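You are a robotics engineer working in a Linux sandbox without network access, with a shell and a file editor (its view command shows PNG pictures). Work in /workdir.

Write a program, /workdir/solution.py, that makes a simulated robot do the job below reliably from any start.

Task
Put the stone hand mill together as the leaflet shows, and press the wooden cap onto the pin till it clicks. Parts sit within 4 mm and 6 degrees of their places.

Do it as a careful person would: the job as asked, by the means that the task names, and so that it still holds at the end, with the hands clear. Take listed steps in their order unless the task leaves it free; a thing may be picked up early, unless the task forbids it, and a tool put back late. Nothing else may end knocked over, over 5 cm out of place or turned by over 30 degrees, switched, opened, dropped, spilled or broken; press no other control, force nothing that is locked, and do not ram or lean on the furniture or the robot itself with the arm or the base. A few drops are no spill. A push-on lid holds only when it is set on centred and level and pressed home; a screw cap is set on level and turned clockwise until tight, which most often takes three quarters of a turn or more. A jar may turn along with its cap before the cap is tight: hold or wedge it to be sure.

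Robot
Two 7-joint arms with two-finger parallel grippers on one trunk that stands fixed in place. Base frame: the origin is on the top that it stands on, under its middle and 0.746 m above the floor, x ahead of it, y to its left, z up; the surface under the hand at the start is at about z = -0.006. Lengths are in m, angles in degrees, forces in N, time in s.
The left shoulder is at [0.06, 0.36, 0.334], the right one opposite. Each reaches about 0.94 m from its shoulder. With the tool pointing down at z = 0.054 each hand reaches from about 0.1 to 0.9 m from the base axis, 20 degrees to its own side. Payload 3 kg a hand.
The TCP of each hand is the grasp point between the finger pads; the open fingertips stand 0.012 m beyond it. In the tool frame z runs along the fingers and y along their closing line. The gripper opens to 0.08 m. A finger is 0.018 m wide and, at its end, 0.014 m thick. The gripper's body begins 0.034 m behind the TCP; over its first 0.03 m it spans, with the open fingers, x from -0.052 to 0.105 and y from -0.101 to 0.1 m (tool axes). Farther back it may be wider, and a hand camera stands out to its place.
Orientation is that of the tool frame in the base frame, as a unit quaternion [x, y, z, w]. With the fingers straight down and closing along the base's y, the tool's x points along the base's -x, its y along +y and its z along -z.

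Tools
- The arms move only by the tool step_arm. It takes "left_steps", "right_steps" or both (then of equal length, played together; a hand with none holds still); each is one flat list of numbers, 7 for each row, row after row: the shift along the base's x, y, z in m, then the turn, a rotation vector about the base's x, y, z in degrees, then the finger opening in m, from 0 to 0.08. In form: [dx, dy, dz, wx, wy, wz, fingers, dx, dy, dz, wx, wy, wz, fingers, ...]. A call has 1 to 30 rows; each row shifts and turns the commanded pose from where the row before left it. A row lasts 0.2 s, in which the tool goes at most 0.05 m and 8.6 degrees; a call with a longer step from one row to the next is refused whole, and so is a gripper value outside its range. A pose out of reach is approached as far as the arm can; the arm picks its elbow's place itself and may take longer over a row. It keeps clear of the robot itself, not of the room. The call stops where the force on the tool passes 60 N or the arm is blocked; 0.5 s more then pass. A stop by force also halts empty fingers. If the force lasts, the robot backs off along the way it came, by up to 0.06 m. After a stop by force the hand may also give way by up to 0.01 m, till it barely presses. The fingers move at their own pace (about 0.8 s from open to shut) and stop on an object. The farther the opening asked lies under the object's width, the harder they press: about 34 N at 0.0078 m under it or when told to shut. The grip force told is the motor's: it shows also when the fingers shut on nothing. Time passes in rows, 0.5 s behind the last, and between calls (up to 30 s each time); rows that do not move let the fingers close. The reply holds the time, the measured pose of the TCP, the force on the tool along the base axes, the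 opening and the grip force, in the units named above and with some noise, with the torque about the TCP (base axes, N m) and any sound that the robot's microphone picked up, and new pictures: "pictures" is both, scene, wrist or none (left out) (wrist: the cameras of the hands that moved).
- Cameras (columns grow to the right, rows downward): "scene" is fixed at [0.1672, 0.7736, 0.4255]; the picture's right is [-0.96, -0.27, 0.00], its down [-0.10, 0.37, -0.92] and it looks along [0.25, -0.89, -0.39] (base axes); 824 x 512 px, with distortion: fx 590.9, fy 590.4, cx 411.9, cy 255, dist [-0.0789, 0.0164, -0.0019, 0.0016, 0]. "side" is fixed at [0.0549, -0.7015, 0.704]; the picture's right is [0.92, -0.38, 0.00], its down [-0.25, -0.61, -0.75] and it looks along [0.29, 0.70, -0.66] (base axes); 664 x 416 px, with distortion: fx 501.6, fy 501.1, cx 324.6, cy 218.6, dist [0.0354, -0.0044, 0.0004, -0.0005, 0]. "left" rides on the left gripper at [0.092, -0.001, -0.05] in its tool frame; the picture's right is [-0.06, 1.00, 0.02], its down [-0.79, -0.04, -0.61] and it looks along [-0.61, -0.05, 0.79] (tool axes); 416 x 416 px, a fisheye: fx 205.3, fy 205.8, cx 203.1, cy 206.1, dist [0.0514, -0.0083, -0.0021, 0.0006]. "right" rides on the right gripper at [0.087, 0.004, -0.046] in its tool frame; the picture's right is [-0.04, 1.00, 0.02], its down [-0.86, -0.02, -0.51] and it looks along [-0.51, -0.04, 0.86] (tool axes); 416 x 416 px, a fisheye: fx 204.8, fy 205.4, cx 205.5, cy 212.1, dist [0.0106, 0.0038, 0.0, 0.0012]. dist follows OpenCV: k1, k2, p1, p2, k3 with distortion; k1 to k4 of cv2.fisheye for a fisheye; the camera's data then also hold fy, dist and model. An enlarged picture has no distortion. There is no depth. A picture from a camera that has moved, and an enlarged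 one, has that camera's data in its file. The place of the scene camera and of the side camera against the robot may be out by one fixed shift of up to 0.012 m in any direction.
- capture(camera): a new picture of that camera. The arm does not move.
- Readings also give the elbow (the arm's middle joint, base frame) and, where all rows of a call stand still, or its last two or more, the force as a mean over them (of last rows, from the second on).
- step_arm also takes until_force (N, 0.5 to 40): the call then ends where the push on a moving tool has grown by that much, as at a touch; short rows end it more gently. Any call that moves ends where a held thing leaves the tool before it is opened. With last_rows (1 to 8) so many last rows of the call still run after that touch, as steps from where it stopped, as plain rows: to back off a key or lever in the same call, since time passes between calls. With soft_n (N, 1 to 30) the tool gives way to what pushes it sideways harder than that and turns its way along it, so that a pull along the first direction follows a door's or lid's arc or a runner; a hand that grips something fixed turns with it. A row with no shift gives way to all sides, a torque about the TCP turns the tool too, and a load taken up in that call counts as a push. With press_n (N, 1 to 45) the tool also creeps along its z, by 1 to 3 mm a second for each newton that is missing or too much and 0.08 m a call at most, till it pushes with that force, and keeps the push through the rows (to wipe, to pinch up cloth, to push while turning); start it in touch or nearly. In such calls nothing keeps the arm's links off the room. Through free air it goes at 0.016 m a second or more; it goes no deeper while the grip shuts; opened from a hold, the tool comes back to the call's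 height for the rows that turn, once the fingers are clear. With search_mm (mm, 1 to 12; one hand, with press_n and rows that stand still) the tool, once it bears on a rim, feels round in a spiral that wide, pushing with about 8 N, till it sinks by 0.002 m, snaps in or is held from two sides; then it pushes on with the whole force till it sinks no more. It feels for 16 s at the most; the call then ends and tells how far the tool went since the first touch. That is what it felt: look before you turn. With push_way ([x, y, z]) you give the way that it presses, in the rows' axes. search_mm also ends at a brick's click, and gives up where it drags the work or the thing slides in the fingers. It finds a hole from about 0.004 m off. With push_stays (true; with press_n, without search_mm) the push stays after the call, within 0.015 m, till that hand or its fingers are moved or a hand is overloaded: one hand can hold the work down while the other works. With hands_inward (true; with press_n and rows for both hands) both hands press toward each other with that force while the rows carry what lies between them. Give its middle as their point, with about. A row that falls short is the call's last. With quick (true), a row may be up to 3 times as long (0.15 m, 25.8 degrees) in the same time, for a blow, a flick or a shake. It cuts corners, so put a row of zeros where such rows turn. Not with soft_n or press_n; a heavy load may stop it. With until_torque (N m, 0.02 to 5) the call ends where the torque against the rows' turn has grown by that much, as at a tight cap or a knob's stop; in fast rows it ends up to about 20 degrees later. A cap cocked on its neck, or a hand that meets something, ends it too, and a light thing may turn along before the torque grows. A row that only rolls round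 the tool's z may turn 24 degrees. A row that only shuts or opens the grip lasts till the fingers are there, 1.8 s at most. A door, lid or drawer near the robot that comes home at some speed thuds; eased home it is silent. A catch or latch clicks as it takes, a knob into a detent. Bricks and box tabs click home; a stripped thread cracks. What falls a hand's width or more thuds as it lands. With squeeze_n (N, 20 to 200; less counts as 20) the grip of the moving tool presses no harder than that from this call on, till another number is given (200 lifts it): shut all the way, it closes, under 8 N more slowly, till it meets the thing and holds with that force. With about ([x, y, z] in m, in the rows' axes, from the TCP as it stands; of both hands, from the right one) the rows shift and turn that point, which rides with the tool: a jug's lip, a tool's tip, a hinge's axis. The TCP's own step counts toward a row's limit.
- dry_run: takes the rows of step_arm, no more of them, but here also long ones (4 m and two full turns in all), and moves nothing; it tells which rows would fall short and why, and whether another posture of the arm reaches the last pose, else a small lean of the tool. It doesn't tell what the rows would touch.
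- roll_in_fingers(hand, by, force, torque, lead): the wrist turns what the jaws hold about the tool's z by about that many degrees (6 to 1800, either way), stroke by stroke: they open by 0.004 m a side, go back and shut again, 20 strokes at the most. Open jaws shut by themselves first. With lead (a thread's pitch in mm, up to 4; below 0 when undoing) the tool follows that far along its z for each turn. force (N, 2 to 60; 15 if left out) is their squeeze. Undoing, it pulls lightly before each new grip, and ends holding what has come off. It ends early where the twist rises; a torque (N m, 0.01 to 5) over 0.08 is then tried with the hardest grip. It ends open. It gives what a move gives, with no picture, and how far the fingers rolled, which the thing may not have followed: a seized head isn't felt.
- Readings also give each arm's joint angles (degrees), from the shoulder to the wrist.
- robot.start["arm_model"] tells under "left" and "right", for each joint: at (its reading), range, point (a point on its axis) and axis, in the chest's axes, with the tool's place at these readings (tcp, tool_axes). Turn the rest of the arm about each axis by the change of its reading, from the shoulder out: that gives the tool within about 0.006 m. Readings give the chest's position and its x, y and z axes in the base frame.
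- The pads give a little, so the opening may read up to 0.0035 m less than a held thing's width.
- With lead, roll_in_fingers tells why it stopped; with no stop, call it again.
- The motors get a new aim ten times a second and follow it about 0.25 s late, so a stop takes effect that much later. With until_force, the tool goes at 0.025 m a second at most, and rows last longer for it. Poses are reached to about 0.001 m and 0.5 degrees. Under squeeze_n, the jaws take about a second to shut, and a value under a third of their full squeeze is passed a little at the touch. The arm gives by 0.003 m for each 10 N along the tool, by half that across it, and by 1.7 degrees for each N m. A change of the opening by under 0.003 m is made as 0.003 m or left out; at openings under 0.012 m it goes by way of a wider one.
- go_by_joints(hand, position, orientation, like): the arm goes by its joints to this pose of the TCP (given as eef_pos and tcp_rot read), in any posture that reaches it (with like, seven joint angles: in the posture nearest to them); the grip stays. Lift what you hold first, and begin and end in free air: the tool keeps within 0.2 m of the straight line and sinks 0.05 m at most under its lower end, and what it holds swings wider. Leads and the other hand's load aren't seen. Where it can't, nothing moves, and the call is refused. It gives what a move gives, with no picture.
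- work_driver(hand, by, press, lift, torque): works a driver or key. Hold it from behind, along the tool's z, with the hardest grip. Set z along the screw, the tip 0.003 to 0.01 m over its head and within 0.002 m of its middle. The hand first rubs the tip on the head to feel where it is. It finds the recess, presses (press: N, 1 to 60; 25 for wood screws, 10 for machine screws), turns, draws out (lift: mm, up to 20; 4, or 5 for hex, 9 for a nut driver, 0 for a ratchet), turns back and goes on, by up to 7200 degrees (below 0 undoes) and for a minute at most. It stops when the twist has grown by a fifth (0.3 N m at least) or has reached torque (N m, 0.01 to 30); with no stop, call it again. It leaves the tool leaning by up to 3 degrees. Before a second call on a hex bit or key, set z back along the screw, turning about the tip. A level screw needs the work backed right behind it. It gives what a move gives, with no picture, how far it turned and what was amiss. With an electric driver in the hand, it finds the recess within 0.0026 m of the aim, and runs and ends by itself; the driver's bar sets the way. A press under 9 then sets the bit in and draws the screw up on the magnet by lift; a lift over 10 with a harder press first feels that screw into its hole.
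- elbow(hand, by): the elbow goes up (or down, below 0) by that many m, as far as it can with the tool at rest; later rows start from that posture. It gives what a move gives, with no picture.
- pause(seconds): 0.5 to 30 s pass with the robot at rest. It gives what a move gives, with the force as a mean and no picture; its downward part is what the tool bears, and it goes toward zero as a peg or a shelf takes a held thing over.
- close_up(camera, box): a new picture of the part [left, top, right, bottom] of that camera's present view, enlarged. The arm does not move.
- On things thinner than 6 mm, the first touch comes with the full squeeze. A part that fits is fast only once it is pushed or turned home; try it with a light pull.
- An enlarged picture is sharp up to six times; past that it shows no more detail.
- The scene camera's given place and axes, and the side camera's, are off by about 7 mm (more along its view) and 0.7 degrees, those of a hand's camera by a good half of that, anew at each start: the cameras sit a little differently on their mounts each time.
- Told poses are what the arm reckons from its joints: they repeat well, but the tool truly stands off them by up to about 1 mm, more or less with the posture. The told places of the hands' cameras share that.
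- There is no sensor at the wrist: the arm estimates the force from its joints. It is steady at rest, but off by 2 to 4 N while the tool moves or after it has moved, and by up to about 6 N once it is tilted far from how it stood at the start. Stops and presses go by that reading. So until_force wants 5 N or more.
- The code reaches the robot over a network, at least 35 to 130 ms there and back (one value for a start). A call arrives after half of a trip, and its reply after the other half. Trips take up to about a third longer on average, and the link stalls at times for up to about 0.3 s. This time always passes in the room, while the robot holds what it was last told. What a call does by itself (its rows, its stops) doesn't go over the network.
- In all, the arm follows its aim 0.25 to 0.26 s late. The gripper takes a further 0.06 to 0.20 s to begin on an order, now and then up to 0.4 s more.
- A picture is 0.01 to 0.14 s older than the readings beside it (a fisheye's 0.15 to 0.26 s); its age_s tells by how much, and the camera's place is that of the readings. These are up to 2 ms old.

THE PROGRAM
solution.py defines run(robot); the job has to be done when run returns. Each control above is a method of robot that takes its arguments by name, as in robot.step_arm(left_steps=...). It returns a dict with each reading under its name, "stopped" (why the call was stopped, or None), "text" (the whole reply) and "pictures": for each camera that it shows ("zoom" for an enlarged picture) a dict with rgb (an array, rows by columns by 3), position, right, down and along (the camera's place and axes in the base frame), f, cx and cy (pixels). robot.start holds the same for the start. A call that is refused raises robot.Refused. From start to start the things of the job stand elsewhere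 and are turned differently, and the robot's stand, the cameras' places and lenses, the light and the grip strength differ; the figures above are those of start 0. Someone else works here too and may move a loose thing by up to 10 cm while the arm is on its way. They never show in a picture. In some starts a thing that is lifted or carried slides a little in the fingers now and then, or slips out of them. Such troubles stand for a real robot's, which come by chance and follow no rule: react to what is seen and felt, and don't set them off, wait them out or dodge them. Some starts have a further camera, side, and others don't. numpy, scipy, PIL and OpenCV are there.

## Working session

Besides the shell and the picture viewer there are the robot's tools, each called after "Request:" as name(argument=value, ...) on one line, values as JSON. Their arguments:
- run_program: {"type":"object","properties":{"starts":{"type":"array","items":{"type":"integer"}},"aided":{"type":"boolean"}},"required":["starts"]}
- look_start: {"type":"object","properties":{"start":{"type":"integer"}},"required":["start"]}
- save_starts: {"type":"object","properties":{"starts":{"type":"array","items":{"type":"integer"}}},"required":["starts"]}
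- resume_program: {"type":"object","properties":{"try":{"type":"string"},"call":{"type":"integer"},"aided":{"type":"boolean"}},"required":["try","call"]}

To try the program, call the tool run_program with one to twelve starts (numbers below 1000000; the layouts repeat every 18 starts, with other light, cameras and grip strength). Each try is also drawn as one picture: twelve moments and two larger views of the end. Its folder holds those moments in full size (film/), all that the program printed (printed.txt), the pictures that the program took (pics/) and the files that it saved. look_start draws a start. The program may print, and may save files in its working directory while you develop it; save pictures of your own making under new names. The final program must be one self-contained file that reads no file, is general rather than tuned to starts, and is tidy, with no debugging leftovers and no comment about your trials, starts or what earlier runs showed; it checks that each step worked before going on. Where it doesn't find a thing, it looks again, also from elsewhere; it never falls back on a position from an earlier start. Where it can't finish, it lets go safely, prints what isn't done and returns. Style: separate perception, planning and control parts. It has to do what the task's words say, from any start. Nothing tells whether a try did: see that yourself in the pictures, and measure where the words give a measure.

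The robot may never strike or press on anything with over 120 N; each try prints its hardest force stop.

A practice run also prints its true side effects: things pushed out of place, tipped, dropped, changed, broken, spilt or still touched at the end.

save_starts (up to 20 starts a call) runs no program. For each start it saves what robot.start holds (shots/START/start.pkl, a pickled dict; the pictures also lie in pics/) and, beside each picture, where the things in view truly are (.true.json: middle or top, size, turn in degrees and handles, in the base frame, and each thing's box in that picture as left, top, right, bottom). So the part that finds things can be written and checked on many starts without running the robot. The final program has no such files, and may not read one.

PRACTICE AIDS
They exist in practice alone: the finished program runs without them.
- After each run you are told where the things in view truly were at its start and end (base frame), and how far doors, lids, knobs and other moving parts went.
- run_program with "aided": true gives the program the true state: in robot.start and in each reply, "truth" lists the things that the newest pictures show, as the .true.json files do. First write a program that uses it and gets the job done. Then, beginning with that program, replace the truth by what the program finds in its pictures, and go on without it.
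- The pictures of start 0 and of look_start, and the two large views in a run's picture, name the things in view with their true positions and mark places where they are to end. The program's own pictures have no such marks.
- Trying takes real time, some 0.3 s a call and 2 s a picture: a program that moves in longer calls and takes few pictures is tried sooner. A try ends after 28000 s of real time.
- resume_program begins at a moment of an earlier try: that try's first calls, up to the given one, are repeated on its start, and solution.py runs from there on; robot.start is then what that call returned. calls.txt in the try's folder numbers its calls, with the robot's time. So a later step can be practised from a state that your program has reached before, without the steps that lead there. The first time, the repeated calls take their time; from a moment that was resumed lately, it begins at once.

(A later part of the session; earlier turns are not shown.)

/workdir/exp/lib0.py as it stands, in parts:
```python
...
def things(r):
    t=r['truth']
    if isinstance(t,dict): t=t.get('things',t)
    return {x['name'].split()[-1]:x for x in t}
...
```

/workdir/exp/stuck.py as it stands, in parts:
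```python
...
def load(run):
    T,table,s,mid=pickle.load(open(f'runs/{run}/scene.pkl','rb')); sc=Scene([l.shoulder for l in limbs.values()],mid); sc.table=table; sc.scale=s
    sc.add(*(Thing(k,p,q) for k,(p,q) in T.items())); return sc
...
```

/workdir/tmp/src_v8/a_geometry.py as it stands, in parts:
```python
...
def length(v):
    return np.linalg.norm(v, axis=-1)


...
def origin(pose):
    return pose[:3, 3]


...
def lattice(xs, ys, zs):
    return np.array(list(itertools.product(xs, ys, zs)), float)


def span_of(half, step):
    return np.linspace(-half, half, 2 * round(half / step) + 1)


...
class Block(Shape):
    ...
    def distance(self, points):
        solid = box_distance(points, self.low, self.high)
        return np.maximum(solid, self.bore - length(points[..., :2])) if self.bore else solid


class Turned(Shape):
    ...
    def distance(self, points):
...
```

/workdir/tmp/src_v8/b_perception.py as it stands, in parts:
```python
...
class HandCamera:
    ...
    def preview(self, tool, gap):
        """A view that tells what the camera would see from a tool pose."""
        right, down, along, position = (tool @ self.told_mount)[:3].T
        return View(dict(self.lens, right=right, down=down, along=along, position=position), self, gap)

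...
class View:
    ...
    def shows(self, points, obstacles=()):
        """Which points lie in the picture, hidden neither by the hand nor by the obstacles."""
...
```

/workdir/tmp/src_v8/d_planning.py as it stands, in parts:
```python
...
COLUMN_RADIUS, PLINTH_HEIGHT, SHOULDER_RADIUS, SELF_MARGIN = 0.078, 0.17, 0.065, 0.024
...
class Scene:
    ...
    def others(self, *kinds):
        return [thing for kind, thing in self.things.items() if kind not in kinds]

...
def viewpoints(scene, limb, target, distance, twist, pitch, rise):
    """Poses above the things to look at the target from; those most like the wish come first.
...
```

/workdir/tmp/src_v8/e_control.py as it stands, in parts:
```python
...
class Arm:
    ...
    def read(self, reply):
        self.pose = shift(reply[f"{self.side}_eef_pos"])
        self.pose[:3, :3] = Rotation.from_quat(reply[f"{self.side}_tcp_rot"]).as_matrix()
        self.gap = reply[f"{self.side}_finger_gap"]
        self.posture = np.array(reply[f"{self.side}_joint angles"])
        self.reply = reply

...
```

```bash
cd /workdir && grep -v " ask " runs/045_start107/trace.txt | tail -60 | cut -c1-220; cat exp/show.py | head -40
```

```text
[748s c455 p117]   identify bridge([264.8 -24.3  14.5] y-124 t0.3 q0.93) 5.9s
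[748s c455 p117] > advance bridge
[748s c455 p117]   choose Plan(left cost 2.4 grip 0.6 lean 0>0 final -> bridge([ 279.5 -223.1   79.9] y-47 t0.0 q0.93)) 1.1s
[748s c455 p117] > grasp left bridge([264.8 -24.3  14.5] y-124 t0.3 q0.93)
[769s c463 p118]   track bridge([265.3 -24.1  14.4] y-123 t0.3 q0.85) 0.2s
[775s c467 p119]   track bridge([265.3 -24.   14.4] y-123 t0.3 q0.85) 0.2s
[777s c468 p119] > lift left
[780s c470 p119] > sees_load left
[780s c472 p120]   find_held bridge([265.  -24.4  43.5] y-123 t0.3 q0.93) 0.2s
[780s c472 p120] > insert left bridge([ 279.5 -223.1   76.4] y-47 t0.0 q0.93)
[785s c474 p120] DROP bridge [-15.9 -74.3   0. ]
[787s c475 p120] !! dropped
[787s c475 p120] > locate bridge
[787s c475 p120] > look_over left
[787s c475 p120] > survey left
[806s c497 p126]   candidates board([279.   -0.9  -0.1] y84 t0.0 q0.47) 4.2s
[806s c497 p126]   candidates board([285.   -3.8   0.1] y84 t0.0 q0.66) 1.9s
[806s c497 p126]   find_board board([285.   -3.8   0.1] y84 t0.0 q0.66) 7.1s
[806s c497 p126] > search bridge
[806s c497 p126]   candidates bridge([ 243.  -114.9   10.7] y-170 t10.0 q0.60) bridge([ 279.  -222.9   81.7] y136 t0.0 q0.49) bridge([ 324.  -117.8    3.7] y176 t0.0 q0.48) bridge([ 291.  -114.9   10.7] y-10 t10.0 q0.47)
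[844s c506 p129]   identify bridge([ 242.  -112.5   10.4] y-172 t11.8 q0.80) 5.9s
[844s c506 p129] > review
[867s c519 p132]   refine base([ 278.9 -224.    23.7] y-1 t0.0 q0.75) 1.8s
[867s c519 p132]   refine stone([ 279.5 -223.2   62.5] y133 t0.0 q0.71) 3.0s
[867s c519 p132] > advance bridge
[867s c519 p132]   choose Plan(left cost 10.6 grip 10.4 lean 0>0 DRAG -> bridge([ 202.5 -118.4   10.4] y-172 t11.8 q0.80)) 38.4s
[867s c519 p132] > drag left Plan(left cost 10.6 grip 10.4 lean 0>0 DRAG -> bridge([ 202.5 -118.4   10.4] y-172 t11.8 q0.80))
[912s c525 p132] !! the fingers did not meet the bridge
[914s c526 p132] > locate bridge
[926s c536 p135]   identify bridge([ 242.1 -112.4   10.8] y-171 t168.1 q0.81) 6.3s
[926s c536 p135] > review
[950s c549 p138]   refine base([ 278.9 -224.1   23.7] y-1 t0.0 q0.76) 1.8s
[950s c549 p138]   refine stone([ 279.4 -223.3   62.5] y133 t0.1 q0.71) 2.9s
[950s c549 p138] > advance bridge
[950s c549 p138]   choose Plan(left cost 11.3 grip 11.1 lean 0>0 DRAG -> bridge([ 202.5 -118.4   10.8] y-171 t168.1 q0.81)) 36.9s
[950s c549 p138] > drag left Plan(left cost 11.3 grip 11.1 lean 0>0 DRAG -> bridge([ 202.5 -118.4   10.8] y-171 t168.1 q0.81))
[996s c556 p138] !! the fingers did not meet the bridge
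[998s c557 p138] > locate bridge
[1009s c568 p141]   identify bridge([ 242.  -112.4   10.8] y-171 t11.7 q0.81) 6.2s
[1009s c568 p141] > review
[1032s c580 p144]   refine base([ 278.8 -224.    23.7] y-1 t0.0 q0.74) 1.8s
[1032s c580 p144]   refine stone([ 279.4 -223.1   62.4] y133 t0.1 q0.71) 3.0s
[1032s c580 p144] > advance bridge
[1032s c580 p144]   choose Plan(left cost 10.7 grip 10.4 lean 0>0 DRAG -> bridge([ 202.5 -118.3   10.8] y-171 t11.7 q0.81)) 37.5s
[1032s c580 p144] > drag left Plan(left cost 10.7 grip 10.4 lean 0>0 DRAG -> bridge([ 202.5 -118.3   10.8] y-171 t11.7 q0.81))
[1077s c587 p144] !! the fingers did not meet the bridge
[1079s c588 p144] > locate bridge
[1091s c598 p147]   identify bridge([ 242.1 -112.4   10.9] y-171 t11.6 q0.82) 6.2s
[1091s c598 p147] > review
[1114s c611 p150]   refine base([ 279.  -224.    23.7] y-1 t0.0 q0.75) 1.8s
[1114s c611 p150]   refine stone([ 279.6 -223.2   62.5] y133 t0.0 q0.70) 2.9s
[1114s c611 p150] > advance bridge
[1114s c611 p150] !! there is no way to take hold of the bridge
[1114s c611 p150] > locate bridge
[1155s c620 p153]   identify bridge([ 241.8 -112.4   10.6] y-172 t169.0 q0.79) 5.0s
[1155s c620 p153] > review
[1170s c629 p156]   refine base([ 278.9 -224.1   23.7] y-1 t0.0 q0.76) 1.6s
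[1170s c629 p156]   refine stone([ 279.5 -223.3   62.5] y133 t0.0 q0.71) 2.7s
[1170s c629 p156] > advance bridge
[1170s c629 p156] !! there is no way to take hold of the bridge
# python3 exp/show.py RUN "[idx]" [cols size]  -> tmp/m.png with the fits drawn
exec(open('exp/off.py').read())
V=load(sys.argv[1]); idx=list(eval(sys.argv[2])); ims=[];lab=[]
for i in idx:
    F=[Thing(*f) for f in V[i].picture.get('fits',[])]
    ims.append(draw(V[i],F,F)); lab.append(f"{i} "+' '.join(f'{t.kind[:4]}{t.score:.2f}/{agreement(t,[V[i]],[0],[o for o in F if o is not t]):.2f}' for t in F))
montage(ims,'tmp/m.png',int(sys.argv[3]) if len(sys.argv)>3 else 3,int(sys.argv[4]) if len(sys.argv)>4 else 500,lab)
```

```bash
cd /workdir && for s in 109 117 118; do echo == $s; grep -v " ask " runs/045_start$s/trace.txt | tail -30 | cut -c1-200; done
```

```text
== 109
[1245s c765 p191] > search handle
[1245s c765 p191]   candidates handle([ 345.  -123.9   22.3] y-100 t86.0 q0.41) handle([372.  176.1  22.3] y170 t86.0 q0.40) handle([432.  107.1  46.1] y90 t86.0 q0.40) handle([270.  101.1  22.3] y80 
[1276s c777 p197]   identify handle([ 345.9 -124.6   22. ] y38 t90.2 q0.12) 3.2s
[1291s c787 p203]   identify handle([363.6 181.5  28.4] y2 t96.3 q0.30) 5.6s
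[1306s c797 p209]   identify handle([436.5 119.6  38.8] y90 t103.1 q0.26) 3.1s
[1321s c807 p215]   identify handle([271.3 107.7  23. ] y85 t91.0 q0.25) 5.5s
[1321s c807 p215] !! the handle is not to be found
[1321s c807 p215] > locate handle
[1321s c807 p215] > look_over right
[1321s c807 p215] > survey right
[1352s c832 p221]   candidates board([ 306.  -144.9    4.8] y87 t0.0 q0.64) 4.2s
[1352s c832 p221]   find_board rack([ 307.4 -142.9    4.8] y-92 t0.0 q0.53) 5.1s
[1352s c832 p221] > search handle
[1352s c832 p221]   candidates handle([348.  209.1  22.3] y0 t86.0 q0.42) handle([ 351.  -189.9   55.5] y0 t0.0 q0.40) handle([447.  125.2 102.5] y80 t86.0 q0.40) handle([411.  254.1  22.3] y100 t86.0
[1382s c844 p227]   identify handle([379.9 178.6  25.2] y170 t86.0 q0.26) 4.8s
[1402s c857 p233]   identify handle([ 349.1 -186.6   48. ] y0 t8.7 q0.12) 5.3s
[1423s c868 p239]   identify handle([446.4 125.8 103.6] y-104 t82.8 q0.22) 2.5s
[1437s c879 p245]   identify handle([412.2 250.8  19.3] y100 t94.8 q0.09) 2.5s
[1437s c879 p245] > look_over left
[1437s c879 p245] > survey left
[1462s c901 p251]   candidates board([321.  323.1   4.8] y3 t0.0 q0.43) 3.3s
[1462s c901 p251]   candidates board([327.  329.1   5. ] y3 t0.0 q0.65) 1.9s
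[1462s c901 p251]   find_board board([327.  329.1   5. ] y3 t0.0 q0.65) 6.0s
[1462s c901 p251] > search handle
[1462s c901 p251]   candidates handle([318.  134.1 123.2] y0 t0.0 q0.43) handle([318.  140.1 102.5] y60 t86.0 q0.40) handle([ 345.  -123.9   22.3] y-100 t86.0 q0.40) handle([ 348.  -165.9   22.3] y80 
[1489s c912 p257]   identify handle([323.2 133.2 124.9] y-0 t4.0 q0.26) 6.0s
[1505s c922 p263]   identify handle([307.9 130.7 105.8] y61 t92.9 q0.19) 2.8s
[1520s c932 p269]   identify handle([ 341.8 -124.1   26.4] y-100 t95.1 q0.15) 3.2s
[1540s c945 p275]   identify handle([ 350.6 -155.5   21.2] y-98 t89.5 q0.14) 5.4s
[1540s c945 p275] !! the handle is not to be found
== 117
[1267s c724 p211]   identify cap([ 363.3 -189.    10. ] y-159 t28.7 q0.34) 17.7s
[1267s c724 p211] > look_over right
[1267s c724 p211] > survey right
[1305s c746 p217]   candidates board([ 315.  -235.9   -1.9] y87 t0.0 q0.65) 4.2s
[1305s c746 p217]   find_board rack([ 315.6 -234.7   -1.9] y-94 t0.0 q0.57) 5.2s
[1305s c746 p217] > search cap
[1305s c746 p217]   candidates cap([ 210.  -568.9    4.6] y0 t0.0 q0.65) cap([ 219.  -553.9   17.4] y60 t90.0 q0.60) cap([231.  -28.9  17.4] y180 t90.0 q0.44) cap([ 363.  -286.9   15.3] y180 t180.0 q0
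[1327s c752 p218]   identify cap([ 210.  -568.9    4.6] y0 t0.0 q0.00) 0.3s
[1335s c760 p220]   identify cap([ 209.8 -569.7    7. ] y53 t99.8 q0.78) 3.8s
[1335s c760 p220] > review
[1355s c772 p223]   refine base([319.1  -3.2  23.7] y5 t0.0 q0.82) 1.8s
[1355s c772 p223]   refine bridge([318.7  -2.9  79.6] y-118 t0.6 q0.69) 1.3s
[1355s c772 p223]   refine stone([318.2  -2.2  65. ] y61 t0.0 q0.77) 2.8s
[1355s c772 p223] > advance cap
[1355s c772 p223] !! there is no way to take hold of the cap
[1355s c772 p223] > locate cap
[1384s c776 p224]   identify cap([ 209.8 -569.7    7. ] y53 t99.8 q0.00) 0.3s
[1384s c776 p224] > look_over right
[1384s c776 p224] > survey right
[1412s c800 p230]   candidates board([ 315.  -235.9   -1.9] y87 t0.0 q0.63) 4.1s
[1412s c800 p230]   find_board rack([ 315.1 -234.3   -1.9] y-95 t0.0 q0.54) 5.1s
[1412s c800 p230] > search cap
[1412s c800 p230]   candidates cap([ 213.  -562.9    4.6] y180 t180.0 q0.67) cap([321.  130.1   6.7] y0 t90.0 q0.44) cap([ 363.  -283.9   15.3] y180 t180.0 q0.42) cap([408.   10.1  17.4] y0 t90.0 q0.4
[1437s c811 p232]   identify cap([ 209.8 -569.9    7.1] y162 t101.0 q0.76) 3.6s
[1437s c811 p232] > review
[1456s c823 p235]   refine base([319.2  -3.1  23.7] y6 t0.0 q0.82) 1.7s
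[1456s c823 p235]   refine bridge([318.9  -2.7  79.6] y-119 t0.6 q0.68) 1.2s
[1456s c823 p235]   refine stone([318.3  -2.2  65.1] y61 t0.1 q0.76) 2.9s
[1456s c823 p235] > advance cap
[1456s c823 p235] !! there is no way to take hold of the cap
== 118
[1058s c617 p174]   find_board board([321.  137.4   1.7] y84 t0.0 q0.60) 7.4s
[1058s c617 p174] > search cap
[1058s c617 p174]   candidates cap([ 354.  -339.6   20.3] y60 t90.0 q0.57) cap([ 366.  -237.6   20.3] y60 t90.0 q0.46) cap([306.  -54.6 102.8] y-60 t90.0 q0.42) cap([ 114.  -264.6   10. ] y120 t90.0 q
[1087s c629 p180]   identify cap([ 359.3 -358.7   17.1] y174 t46.4 q0.37) 15.8s
[1113s c638 p186]   identify cap([ 365.  -263.    19.6] y97 t20.8 q0.42) 15.5s
[1140s c648 p192]   identify cap([319.6 -48.8 101.6] y-166 t144.4 q0.30) 17.0s
[1169s c658 p198]   identify cap([ 110.9 -272.    13.7] y-107 t88.5 q0.28) 11.4s
[1169s c658 p198] !! the cap is not to be found
[1169s c658 p198] > locate cap
[1169s c658 p198] > look_over right
[1169s c658 p198] > survey right
[1200s c677 p204]   candidates board([ 312.  -306.6    1.8] y84 t0.0 q0.61) 4.2s
[1200s c677 p204]   find_board rack([ 313.2 -306.7    1.8] y-95 t0.0 q0.59) 5.2s
[1200s c677 p204] > search cap
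[1200s c677 p204]   candidates cap([ 522.  -318.6   10. ] y180 t90.0 q0.51) cap([  54.  -276.6    8. ] y0 t0.0 q0.48) cap([396.  -57.6  20.3] y0 t90.0 q0.40) cap([399.  -84.6  20.3] y0 t90.0 q0.40) 5.
[1223s c686 p207]   identify cap([ 524.8 -316.6    9.9] y168 t89.2 q0.86) 6.1s
[1223s c686 p207] > review
[1242s c697 p210]   refine base([312.2 -88.4  26.5] y0 t0.0 q0.82) 1.7s
[1242s c697 p210]   refine bridge([311.7 -88.6  79.8] y-74 t1.1 q0.68) 1.4s
[1242s c697 p210]   refine stone([311.4 -89.7  65.9] y-75 t0.2 q0.73) 3.0s
[1242s c697 p210] > advance cap
[1242s c697 p210] !! there is no way to take hold of the cap
[1242s c697 p210] > locate cap
[1286s c707 p213]   identify cap([ 524.8 -316.6    9.7] y170 t89.2 q0.86) 6.8s
[1286s c707 p213] > review
[1305s c718 p216]   refine base([312.2 -88.4  26.5] y0 t0.0 q0.82) 1.8s
[1305s c718 p216]   refine bridge([311.7 -88.6  79.9] y-74 t1.0 q0.66) 1.2s
[1305s c718 p216]   refine stone([311.5 -89.8  65.9] y-75 t0.2 q0.72) 2.7s
[1305s c718 p216] > advance cap
[1305s c718 p216] !! there is no way to take hold of the cap
```

```bash
cd /workdir && python3 exp/show.py 045_start107 "[127,128,130]" 3 420
```

```text
(no output)
```

View /workdir/tmp/m.png

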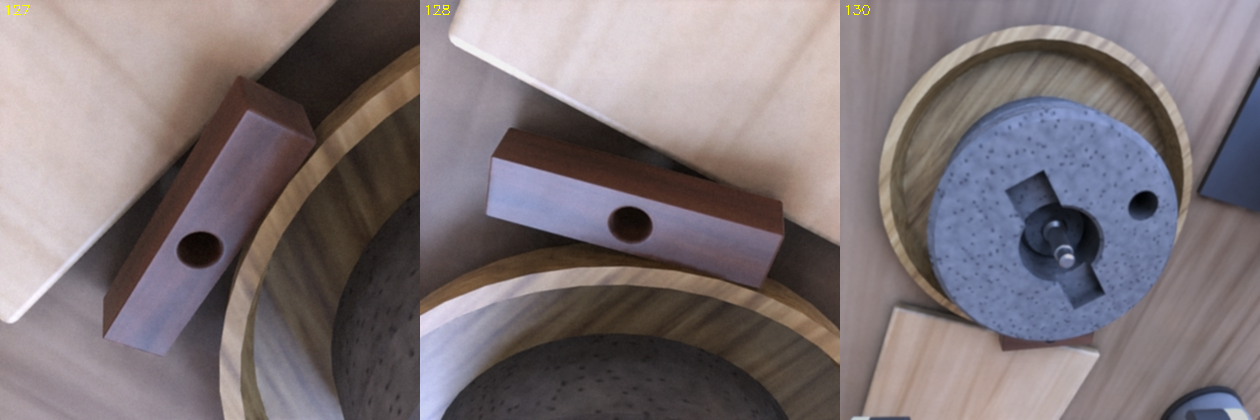

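```bash
cd /workdir && grep -n "DROP\|!!" runs/045_start109/trace.txt | cut -c1-160; python3 exp/show.py 045_start109 "range(215,221)" 3 416
```

```text
104:[270s c167 p43] DROP pin [ 10.5 -49.4   0. ]
106:[272s c168 p43] !! dropped
261:[550s c350 p85] DROP bridge [56.2 10.5  0. ]
263:[552s c351 p85] !! dropped
348:[725s c452 p109] DROP cap [-8.8 61.1  0. ]
350:[727s c453 p109] !! dropped
541:[1107s c671 p155] DROP handle [19.7 22.1  0. ]
543:[1108s c672 p155] !! dropped
614:[1321s c807 p215] !! the handle is not to be found
687:[1540s c945 p275] !! the handle is not to be found
```

View /workdir/tmp/m.png

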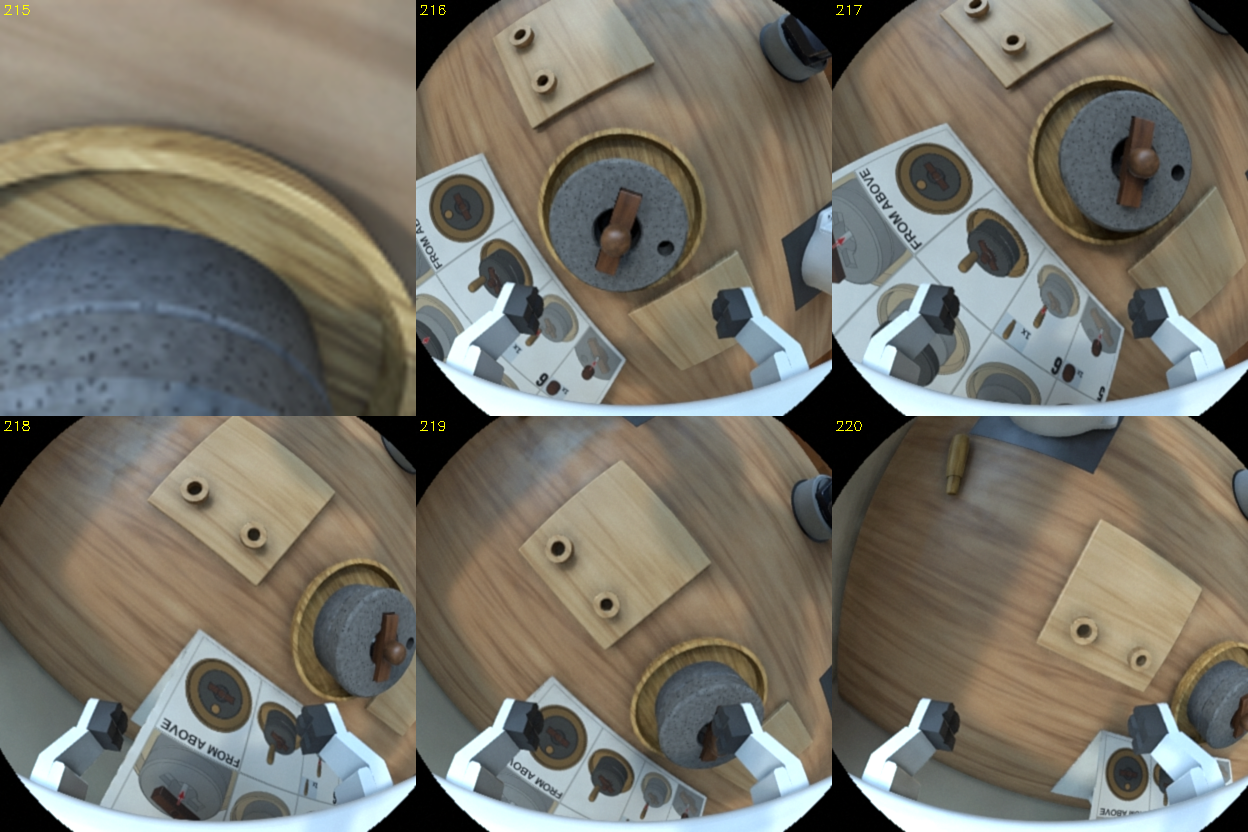

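```bash
cd /workdir && cat src/b_*.py
```

```text
# ======================================================================================
# Perception
# ======================================================================================

EDGE_CONTRAST = 0.02
DIRECTIONS = 12
VIEW_SLACK = 0.3 * MM


def camera_pose(picture):
    pose = shift(picture["position"])
    axes = np.column_stack([picture["right"], picture["down"], picture["along"]])
    pose[:3, :3] = Rotation.from_matrix(axes).as_matrix()
    return pose


def lens_project(lens, points):
    """Pixels of points given in the camera's frame."""
    centre = np.array([lens["cx"], lens["cy"]])
    if lens.get("model") != "fisheye":
        return points[..., :2] / np.maximum(points[..., 2:], 1e-4) * lens["f"] + centre
    angle = np.arctan2(length(points[..., :2]), points[..., 2])[..., None]
    bent = angle * np.polyval([*lens["dist"][::-1], 1], np.minimum(angle, 1.4) ** 2)
    return unit(points[..., :2]) * bent * [lens["f"], lens["fy"]] + centre


def sample(image, pixels):
    pixels = np.clip(pixels, -1e4, 1e4).astype(np.float32)
    return cv2.remap(image, pixels[..., 0], pixels[..., 1], cv2.INTER_LINEAR)


def peak_offset(before, peak, after):
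    return np.clip(0.5 * (before - after) / np.minimum(before - 2 * peak + after, -1e-9), -1, 1)


class HandCamera:
    """A hand's camera: its told place on the tool, and the correction that calibration finds."""

    def __init__(self, picture, tool):
        self.lens = picture
        self.told_mount = inverse(tool) @ camera_pose(picture)
        self.correction = np.eye(4)

    @property
    def mount(self):
        return self.told_mount @ self.correction

    def preview(self, tool, gap):
        """A view that tells what the camera would see from a tool pose."""
        right, down, along, position = (tool @ self.told_mount)[:3].T
        return View(dict(self.lens, right=right, down=down, along=along, position=position), self, gap)

    def frame(self, tool, points, margin):
        """The square part of the camera's picture that holds the points with a margin round them."""
        local = to_local(tool @ self.mount, points)
        pixels = lens_project(self.lens, local)
        size = min(self.lens["rgb"].shape[:2])
        half = np.ptp(pixels, axis=0).max() / 2 + self.lens["f"] * margin / length(local).min()
        half = np.clip(half, size / 14, size / 3)
        centre = np.clip((pixels.min(0) + pixels.max(0)) / 2, half, size - half)
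        return [int(v) for v in (*(centre - half), *(centre + half))]


class View:
    """One picture of a hand camera."""

    def __init__(self, picture, camera, gap):
        self.picture, self.camera, self.gap = picture, camera, gap
        self.told_pose = camera_pose(picture)
        self.tool = self.told_pose @ inverse(camera.told_mount)
        self.size = np.array(picture["rgb"].shape[1::-1])

    @property
    def pose(self):
        return self.told_pose @ self.camera.correction

    @property
    def eye(self):
        return origin(self.pose)

    def project(self, points):
        return lens_project(self.picture, to_local(self.pose, points))

    def coarsened(self, focal_length=160):
        """An enlarged picture with fewer pixels."""
        factor = focal_length / self.picture["f"]
        rgb = cv2.resize(self.picture["rgb"], None, fx=factor, fy=factor, interpolation=cv2.INTER_AREA)
        centre = {name: (self.picture[name] + 0.5) * factor - 0.5 for name in ("cx", "cy")}
        return View(dict(self.picture, rgb=rgb, f=focal_length, **centre), self.camera, self.gap)

    def on_level(self, pixels, height):
        """Where the rays through pixels of an enlarged picture meet a level plane."""
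        flat = (pixels - [self.picture["cx"], self.picture["cy"]]) / self.picture["f"]
        rays = np.column_stack([flat, np.ones(len(flat))]) @ self.pose[:3, :3].T
        return self.eye + rays * (height - self.eye[2]) / rays[:, 2:]

    def linearise(self, points, tangents):
        """Pixels of edge points, their change per metre of shift, and the edges' normals."""
        pixels = self.project(points[:, None] + np.vstack([0 * Z, 1e-4 * np.eye(3)]))
        rate = (pixels[:, 1:] - pixels[:, :1]) / 1e-4
        along = unit(np.einsum("ni,nij->nj", tangents, rate))
        return pixels[:, 0], rate, along[:, ::-1] * [-1, 1]

    def shows(self, points, obstacles=()):
        """Which points lie in the picture, hidden neither by the hand nor by the obstacles."""
        pixels = self.project(points)
        shown = ((pixels > 4) & (pixels < self.size - 5)).all(1)
        shown &= unit(points - self.eye) @ axis(self.pose) > 0.5
        for frame, low, high in [*finger_boxes(self.gap), PALM_BOX]:
            eye = to_local(self.tool @ frame, self.eye)
            rays = to_local(self.tool @ frame, points) - eye + 1e-12
            near, far = (low - 0.7 * MM - eye) / rays, (high + 0.7 * MM - eye) / rays
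            enter, leave = np.minimum(near, far).max(1), np.maximum(near, far).min(1)
            shown &= ~((enter < leave) & (enter < 1) & (leave > 0))
        steps = np.cumsum(np.linspace(1, 9, 28))[:, None] * MM
        for thing in obstacles:
            trail = points[shown, None] + unit(self.eye - points[shown])[:, None] * steps
            near = length(trail - thing.middle) < thing.extent
            near[near] = thing.distance(trail[near]) < -0.15 * MM
            shown[shown] = ~near.any(1)
        return shown

    @cached_property
    def colour(self):
        return cv2.GaussianBlur(self.picture["rgb"].astype(np.float32), (0, 0), 0.9)

    @cached_property
    def tensor(self):
        """Products of the colour gradients (xx, xy, yy), relative to the brightness nearby."""
        level = 8 * (cv2.GaussianBlur(self.colour.mean(2), (0, 0), 8)[..., None] + 15)
        gx = cv2.Sobel(self.colour, cv2.CV_32F, 1, 0) / level
        gy = cv2.Sobel(self.colour, cv2.CV_32F, 0, 1) / level
        gx, gy = (2 * g - g.mean(2, keepdims=True) for g in (gx, gy))
        return np.dstack([(gx * gx).mean(2), (gx * gy).mean(2), (gy * gy).mean(2)])

    @staticmethod
    def contrast(tensor, nx, ny):
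        """The strength of an edge with this normal; edges that run another way count for nothing."""
        xx, xy, yy = np.moveaxis(tensor, -1, 0)
        across = xx * nx * nx + 2 * xy * nx * ny + yy * ny * ny
        return np.sqrt(np.maximum(across - 5 * (xx + yy - across), 0))

    def profiles(self, pixels, normals, offsets):
        """Edge strength at offsets along each normal, averaged over a short piece of the edge."""
        line = pixels[:, None] + normals[:, None] * offsets[:, None]
        along = normals[:, None, ::-1] * [-1, 1]
        tensor = sum(sample(self.tensor, line + k * along) for k in (-1.5, 0, 1.5)) / 3
        return self.contrast(tensor, normals[:, :1], normals[:, 1:])

    @cached_property
    def edge_maps(self):
        """For each direction, how surely such an edge passes within a pixel or so."""
        maps = []
        for angle in np.arange(DIRECTIONS) * np.pi / DIRECTIONS:
            strength = self.contrast(self.tensor, np.cos(angle), np.sin(angle)).astype(np.float32)
            usual = cv2.GaussianBlur(strength, (0, 0), 7)
            sure = strength / (strength + usual + EDGE_CONTRAST)
            maps.append(cv2.GaussianBlur(cv2.dilate(sure, np.ones((3, 3))), (0, 0), 0.6))
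        return np.array(maps)


def visible_outline(thing, view, obstacles):
    points, tangents = thing.outline(view.eye)
    shown = view.shows(points, [thing, *obstacles])
    return points[shown], tangents[shown]


def match_edges(view, points, tangents, reach):
    """For each outline point: its offset to the picture's edge nearby (pixels), how sure that
    edge is, and how the offset changes when the point shifts."""
    pixels, rate, normals = view.linearise(points, tangents)
    gain = np.einsum("nij,nj->ni", rate, normals)
    span = np.clip(reach * np.median(length(gain)), 2, 40)
    offsets = np.arange(-np.ceil(span) - 1, np.ceil(span) + 2)
    strength = view.profiles(pixels, normals, offsets)
    before, middle, after = strength[:, :-2], strength[:, 1:-1], strength[:, 2:]
    sure = middle / (middle + EDGE_CONTRAST) * ((middle >= before) & (middle > after))
    best = np.arange(len(points)), (sure * np.exp(-(offsets[1:-1] / span) ** 2)).argmax(1)
    return offsets[1:-1][best[1]] + peak_offset(before[best], middle[best], after[best]), sure[best], gain, span


def agreement(thing, views, nudges, obstacles):
    """How much of the thing's visible outline lies on edges of the pictures, from 0 to 1."""
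    marks = []
    for view, nudge in zip(views, nudges):
        points, tangents = visible_outline(thing, view, obstacles)
        if len(points) >= 8:
            offset, sure, _, span = match_edges(view, points + nudge, tangents, 0.8 * MM)
            marks.append(np.minimum(2 * sure, 1) * np.exp(-(offset / (0.6 * span)) ** 2))
    return float(np.concatenate(marks).mean()) if marks else 0.0


FREE = (0.02, 0.02, 0.02, 0.5, 0.5, 0.5, 0)
SLIDING = (0.02, 0.02, 0, 0, 0, 0.5, 0)
TRACKED = (0.02, 0.02, VIEW_SLACK, 0, 0, 0.5, 0)
LEVEL_AND_SIZE = (0.02, 0.02, 0.02, 0, 0, 0.5, 0.1)


def fit(thing, views, freedom=FREE, reach=4 * MM, obstacles=(), frame=np.eye(4)):
    """Move the thing till its outline lies on the pictures' edges.

    freedom tells how far it is expected to shift (m) and turn (rad) along the axes of frame,
    and to change in size. The arm's poses are a little off, so each of several views gets a nudge of its own."""
    spread = np.diag(np.array(freedom, float))
    spread[:3], spread[3:6] = frame[:3, :3] @ spread[:3], frame[:3, :3] @ spread[3:6]
    slack = VIEW_SLACK * (len(views) > 1)
    travelled, nudges = np.zeros(7 + 3 * len(views)), np.zeros((len(views), 3))
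    for window in np.geomspace(reach, 0.7 * MM, 9):
        rows, offsets, weights, spans = [], [], [], []
        for view, nudge, own in zip(views, nudges, np.eye(len(views))):
            points, tangents = visible_outline(thing, view, obstacles)
            if len(points) < 8:
                continue
            offset, sure, gain, span = match_edges(view, points + nudge, tangents, window)
            arm = points - thing.middle
            rates = np.column_stack([gain, np.cross(arm, gain), dot(arm, gain)]) @ spread
            rows.append(np.column_stack([rates, np.kron(own, slack * gain)]))
            offsets.append(offset)
            weights.append(0.2 * sure ** 2)
            spans.append(np.full(len(points), span))
        if not rows:
            return replace(thing, score=0.0)
        rows, offsets, weights, spans = map(np.concatenate, (rows, offsets, weights, spans))
        step = np.zeros_like(travelled)
        for softness in (1, 0.5, 0.3, 0.3):
            weighted = rows.T * weights / (1 + ((offsets - rows @ step) / (softness * spans)) ** 2) ** 2
            step = np.linalg.solve(weighted @ rows + np.eye(len(step)), weighted @ offsets - travelled)
        travelled += step
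        change, nudges = spread @ step[:7], slack * travelled[7:].reshape(-1, 3)
        grown = replace(thing, scale=thing.scale * (1 + change[6]))
        thing = grown.moved(shift(thing.middle + change[:3]) @ turn(np.degrees(change[3:6])) @ shift(-grown.middle))
    return replace(thing, score=agreement(thing, views, nudges, obstacles))


def sweep(guesses, spots, shifts, views, obstacles=()):
    """Try each guess, moved to each spot and by each small shift; the best matches come first."""
    found = []
    detail = 48 if len(guesses) > 30 else 96
    shifts = shifts.astype(np.float32)
    for spot in spots:
        things = [guess.moved(shift(spot)) for guess in guesses]
        top = things[0].middle + Z * min(things[0].extent, 0.03)
        seeing = [view for view in views if view.shows(top[None], obstacles)[0]]
        seeing = sorted(seeing, key=lambda view: length(view.eye - spot) / view.picture["f"])[:4]
        if len(seeing) < min(2, len(views)):
            continue
        total = np.full((len(things), len(shifts)), 0.15)
        for view in seeing:
            outlines = [np.stack(thing.outline(view.eye)) for thing in things]
            points, tangents = np.concatenate(
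                [line[:, np.linspace(0, line.shape[1] - 1, detail).astype(int)] for line in outlines], 1)
            pixels, rate, normals = view.linearise(points, tangents)
            way = np.round(np.arctan2(normals[:, 1], normals[:, 0]) / np.pi * DIRECTIONS).astype(int) % DIRECTIONS
            column, row = (np.clip((pixels[:, i:i + 1] + 0.5).astype(np.float32)
                                   + rate[..., i].astype(np.float32) @ shifts.T, 0, view.size[i] - 1).astype(np.int32)
                           for i in (0, 1))
            marks = view.edge_maps.ravel()[(way[:, None] * view.size[1] + row) * view.size[0] + column]
            total += marks.reshape(len(things), detail, -1).mean(1)
        total /= len(seeing) + 0.5
        for i in np.argsort(-total.max(1))[:4]:
            found.append(replace(things[i].moved(shift(shifts[total[i].argmax()])), score=total[i].max()))
    return best_first(found)


def best_first(things):
    return sorted(things, key=lambda thing: -thing.score)


def distinct(things, spacing, count):
    kept = []
    for thing in things:
        if all(length(thing.middle - other.middle) > spacing for other in kept):
            kept.append(thing)
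        if len(kept) == count:
            break
    return kept


def match_speckles(views, centre, radius, reach):
    """Pixels of the same patches of a stone's speckled top in all views: (patch, view, 2)."""
    pitch, half = 0.4 * MM, 22
    ticks = span_of(radius + reach + 0.012, pitch)
    ground = centre + np.dstack([*np.meshgrid(ticks, ticks), np.zeros((len(ticks),) * 2)])
    pitch, slack = ticks[1] - ticks[0], round(reach / pitch)
    flats = []
    for view in views:
        grey = np.log(sample(view.colour, view.project(ground)).mean(2) + 10)
        flats.append(np.clip(grey - cv2.GaussianBlur(grey, (0, 0), 4), -0.1, 0.1))
    patches = []
    for k, angle in enumerate(np.radians(np.arange(0, 360, 15))):
        out = np.array([np.cos(angle), np.sin(angle)]) * radius * (1 - 0.2 * (k % 2))
        x, y = np.round(len(ticks) // 2 + out / pitch).astype(int)
        patch, wide = flats[0][y - half:y + half + 1, x - half:x + half + 1], half + slack
        pixels = []
        for view, flat in zip(views, flats):
            match = cv2.matchTemplate(flat[y - wide:y + wide + 1, x - wide:x + wide + 1], patch, cv2.TM_CCOEFF_NORMED)
            i, j = np.add(cv2.minMaxLoc(match[1:-1, 1:-1])[3], 1)
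            if match[j, i] > 0.5:
                moved = [i + peak_offset(*match[j, i - 1:i + 2]) - slack,
                         j + peak_offset(*match[j - 1:j + 2, i]) - slack, 0]
                pixels.append(view.project(ground[y, x] + np.array(moved) * pitch))
        if len(pixels) == len(views):
            patches.append(pixels)
    return np.array(patches)


def calibrate(camera, views, centre, radius, height_known):
    """Correct the camera's place so that its views of a level speckled face agree.

    Returns the face's height, or None if they cannot be made to agree."""
    def scatter(values):
        camera.correction = shift(values[:3] * MM) @ turn(values[3:6])
        points = np.array([view.on_level(patches[:, k], values[6] * MM)[:, :2] for k, view in enumerate(views)])
        return np.concatenate([(points - points.mean(0)).ravel() / MM, 0.05 * values[:3], 0.5 * values[3:6],
                               20 * height_known * (values[6:] - centre[2] / MM)])

    camera.correction = np.eye(4)
    values = np.array([0, 0, 0, 0, 0, 0, centre[2] / MM])
    for reach in (32 * MM, 3 * MM):
        patches = match_speckles(views, np.array([*centre[:2], values[6] * MM]), radius, reach)
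        if len(patches) < 6:
            break
        values = least_squares(scatter, values, loss="soft_l1", f_scale=0.2).x
        error = np.median(np.abs(scatter(values)))
    else:
        if error < 0.3:
            return values[6] * MM
    camera.correction = np.eye(4)
    return None
```

```bash
cd /workdir && cat exp/off.py; cat exp/stuck.py; cat exp/mkresume.py; cat exp/dropper.py; cat tmp/drops.py
```

```text
import sys,pickle,time,glob; sys.path.insert(0,'/workdir')
exec('\n'.join(open(f).read() for f in sorted(glob.glob('/workdir/src/*.py'))))
from mont import montage
from tools_truth import truth
np.set_printoptions(suppress=True,linewidth=200,precision=4)
def draw(view,things,obs=(),k=2):
    im=view.picture['rgb'].astype(np.float32); im=np.clip(im*(120/np.median(im.mean(2)+1))**0.7,0,255).astype(np.uint8)
    im=cv2.resize(im,None,fx=k,fy=k,interpolation=cv2.INTER_CUBIC)
    for t in things:
        p,_=visible_outline(t,view,[o for o in obs if o is not t])
        for u in view.project(p): cv2.circle(im,tuple(np.round(((u+.5)*k-.5)*8).astype(int)),8,(0,255,0),-1,cv2.LINE_AA,3)
    return im
def desc(t): return 'None' if t is None else f"{t.kind} o={np.round(origin(t.pose)*1e3,1)} mid={np.round(t.middle*1e3,1)} yaw={heading(t.pose[:3,0]):.1f} tilt={t.tilt:.1f} s={t.scale:.4f} score={t.score:.2f}"
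def load(run):
    L=pickle.load(open(f'/workdir/runs/{run}/log.pkl','rb')); cams={}; V=[]
    for z in L:
        key=z['told_mount'].tobytes()
        if key not in cams:
            c=HandCamera.__new__(HandCamera); c.lens=dict(z['lens'],rgb=np.zeros((416,416,3))); c.told_mount=z['told_mount']; c.correction=z['correction']; cams[key]=c
        v=View(z,cams[key],z['gap']); v.tag=z['tag']; V.append(v)
    return V
def tr(i): return {k.split()[-1] if 'board' not in k else k.split()[0]:v for k,v in truth(i%18).items()}
exec(open('exp/drop.py').read().split("if __name__=='__main__':\n    kind")[0])
def load(run):
    T,table,s,mid=pickle.load(open(f'runs/{run}/scene.pkl','rb')); sc=Scene([l.shoulder for l in limbs.values()],mid); sc.table=table; sc.scale=s
    sc.add(*(Thing(k,p,q) for k,(p,q) in T.items())); return sc
def margins(sc,t,n=6):
    out=[]
    for g in grips(sc,t):
        if lean_cost(g.tool)==np.inf: continue
        f=min(sc.clearance(apply(shift(h*Z)@g.tool,finger_points(round(g.opening,3))),t.kind,enough=6*MM) for h in (0,0.015,0.04))
        if f<-3*MM: continue
        for sd,l in limbs.items():
            q,s=l.stance(g.tool,WAY_DOWN)
            if s==np.inf: continue
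            a=arm_clearance(sc,l,g.tool,q,t.kind)
            out.append((min(f-MM,a-5*MM)*1e3,f*1e3,a*1e3,g.cost,angle_between(axis(g.tool),-Z),s,sd,g.opening*1e3))
    out.sort(reverse=True); print(len(out),sum(o[0]>0 for o in out))
    for o in out[:n]: print('   ',[round(float(x),1) if not isinstance(x,str) else x for x in o])
    for o in sorted([o for o in out if o[0]>0],key=lambda o:o[3]+(o[4]/22)**2+o[5])[:3]: print('  cheap',[round(float(x),1) if not isinstance(x,str) else x for x in o])
if __name__=='__main__':
    ims=[]
    for run,k in eval(sys.argv[1]):
        sc=load(run); t=sc.things[k]; print(run,t.middle,t.tilt,sc.scale); margins(sc,t,3); ims.append(plot(sc,t))
    montage(ims,f'tmp/stuck{len(sys.argv[1])%2}.png',4,300)
    for run,k in eval(sys.argv[1]):
        sc=load(run); t0=time.time(); p=next_move(sc,limbs,sc.things[k]); print(run,p and (p.side,round(p.cost,1),round(p.grip.cost,1),round(p.grip.opening*1e3),round(angle_between(axis(p.grip.tool),-Z))),round(time.time()-t0))
# python3 exp/mkresume.py RUN [kind x y z] -> tmp/resume.py (dev only: preloads what that run had measured)
import pickle,sys,numpy as np
run=sys.argv[1]; T,table,s,mid=pickle.load(open(f'runs/{run}/scene.pkl','rb')); L=pickle.load(open(f'runs/{run}/log.pkl','rb'))
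cams={tuple(z['told_mount'][:3,3].round(4).tolist()):z['correction'].tolist() for z in L}
T={k:(p.tolist(),float(q)) for k,(p,q) in T.items() if k not in sys.argv[2:]}
open('tmp/resume.py','w').write(f'''

def _stock(self):
    sc = self.scene; sc.table, sc.scale, sc.midline = {float(table)}, {float(s)}, {float(mid)}
    sc.add(*(Thing(k, np.array(p), q) for k, (p, q) in {T}.items()))
    C = {cams}
    for a in self.crew.arms.values(): a.camera.correction = np.array(C[min(C, key=lambda k: length(k - origin(a.camera.told_mount)))])
    self.crew.working = min(self.crew.arms.values(), key=lambda a: a.pose[2, 3])
Scout.take_stock = _stock
_ji = Job.__init__
def _j(self, robot):
    _ji(self, robot); self.scout.take_stock(); self.stock_taken = self.in_doubt = True; self.cap_pressed = self.scene.is_seated('cap')
    _first = self.open_steps()[0]; _os = self.open_steps; self.open_steps = lambda: [k for k in _os() if k == _first]
Job.__init__ = _j
Job.MOST_TROUBLES = 4
''')


# ---- dev: let parts fall near the mill ----
_go = Fitter.go; _DONE = set()
def _dropgo(self, arm, goal, sink):
    k = arm.load and arm.load.kind
    if k in DROPS and k not in _DONE and any(f.name == 'insert' for f in _tb.extract_stack()):
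        _DONE.add(k); rng = np.random.default_rng(int(abs(goal[0, 3]) * 1e7)); goal = arm.pose if FROM_PICK else goal
        for _ in range(20):
            off = apply(turn(rng.uniform(0, 360) * Z), X) * rng.uniform(*DROPS[k])
            low = apply(goal, arm.carried())[:, 2].min()
            if self.crew.travel(arm, shift(off + (self.scene.free_height + 0.01 - low) * Z) @ turn_about(origin(goal), rng.normal(size=3) * 9) @ goal): break
        _say('DROP', k, off * 1e3); print('DROP', k, round(length(off) * 1e3))
        arm.load = None; arm.set_fingers(0.08); raise Trouble('dropped')
    _go(self, arm, goal, sink)
Fitter.go = _dropgo
_ds = Job.do_step; _LAST = []
def _step(self, kind):
    try: _ds(self, kind)
    except Trouble as t:
        _LAST.append(str(t))
        if len(_LAST) >= 2 and _LAST[-1] == _LAST[-2] and ('no way' in str(t) or 'not to be' in str(t)):
            _pickle.dump(({k: (t.pose, t.scale) for k, t in self.scene.things.items()}, self.scene.table, self.scene.scale, self.scene.midline), open('scene.pkl', 'wb'))
            raise RuntimeError('gave up')
        raise
Job.do_step = _step
FROM_PICK = True
DROPS = dict.fromkeys(['pin', 'bridge', 'cap', 'handle'], (0.02, 0.09))
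```

```bash
cd /workdir && cat > tmp/cov.py <<'EOF'
exec(open('exp/stuck.py').read().split("if __name__=='__main__':\n    ims")[0])
base_off=[(-0.05, 0.05), (0.06, 0.05), (0.06, 0.2), (-0.05, 0.2), (-0.05, 0.35), (0.06, 0.35)]
extra=eval(sys.argv[1])
def cov(sc,offs):
    spots=lattice(np.arange(0.06,sc.far_edge-0.03,0.02),sc.midline+span_of(0.56,0.02),[sc.table+0.02])
    spots=spots[length(spots[:,None,:2]-sc.columns).min(1)>COLUMN_RADIUS]
    best=np.zeros(len(spots)); nv=0
    for l in limbs.values():
        m=np.sign(l.shoulder[1]); b=origin(sc.things['base'].pose); n=np.zeros(len(spots))
        for x,y in offs:
            p=next(viewpoints(sc,l,np.array([b[0]+x,sc.midline+m*y,b[2]]),0.28,0,20,0.25),None)
            if p is None: continue
            nv+=1
            n+=l.camera.preview(p,0.08).shows(spots,sc.others())
        best=np.maximum(best,n)
    im=np.zeros((200,400,3),np.uint8)
    for s,n in zip(spots,best):
        inside=min(t.distance(s[None])[0] for t in sc.others())<0
        cv2.circle(im,(int(200-(s[1]-sc.midline)*330),int(200-s[0]*330)),3,(90,90,90) if inside else (0,200,0) if n>=3 else (200,200,0) if n==2 else (255,0,0),-1)
    return im,f'{nv} {np.mean(best>=2):.2f} mid {sc.midline:.2f}'
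ims=[];lab=[]
for r in ['045_start107','045_start109','045_start117','045_start118','045_start111','045_start113']:
    sc=load(r)
    for offs in (base_off,base_off+extra):
        a,b=cov(sc,offs); ims.append(a); lab.append(b)
out=np.vstack([np.hstack(ims[i:i+4]) for i in range(0,12,4)])
print(lab); cv2.imwrite('tmp/m.png',out[...,::-1])
EOF
python3 tmp/cov.py "[(0.15,0.45),(0,0.52),(-0.12,0.5),(-0.15,0.15)]"
```

```text
['12 0.82 mid -0.23', '20 0.86 mid -0.23', '12 0.80 mid 0.10', '20 0.88 mid 0.10', '12 0.80 mid -0.00', '20 0.87 mid -0.00', '12 0.82 mid -0.09', '20 0.87 mid -0.09', '12 0.82 mid 0.01', '20 0.87 mid 0.01', '12 0.81 mid -0.01', '20 0.86 mid -0.01']
```

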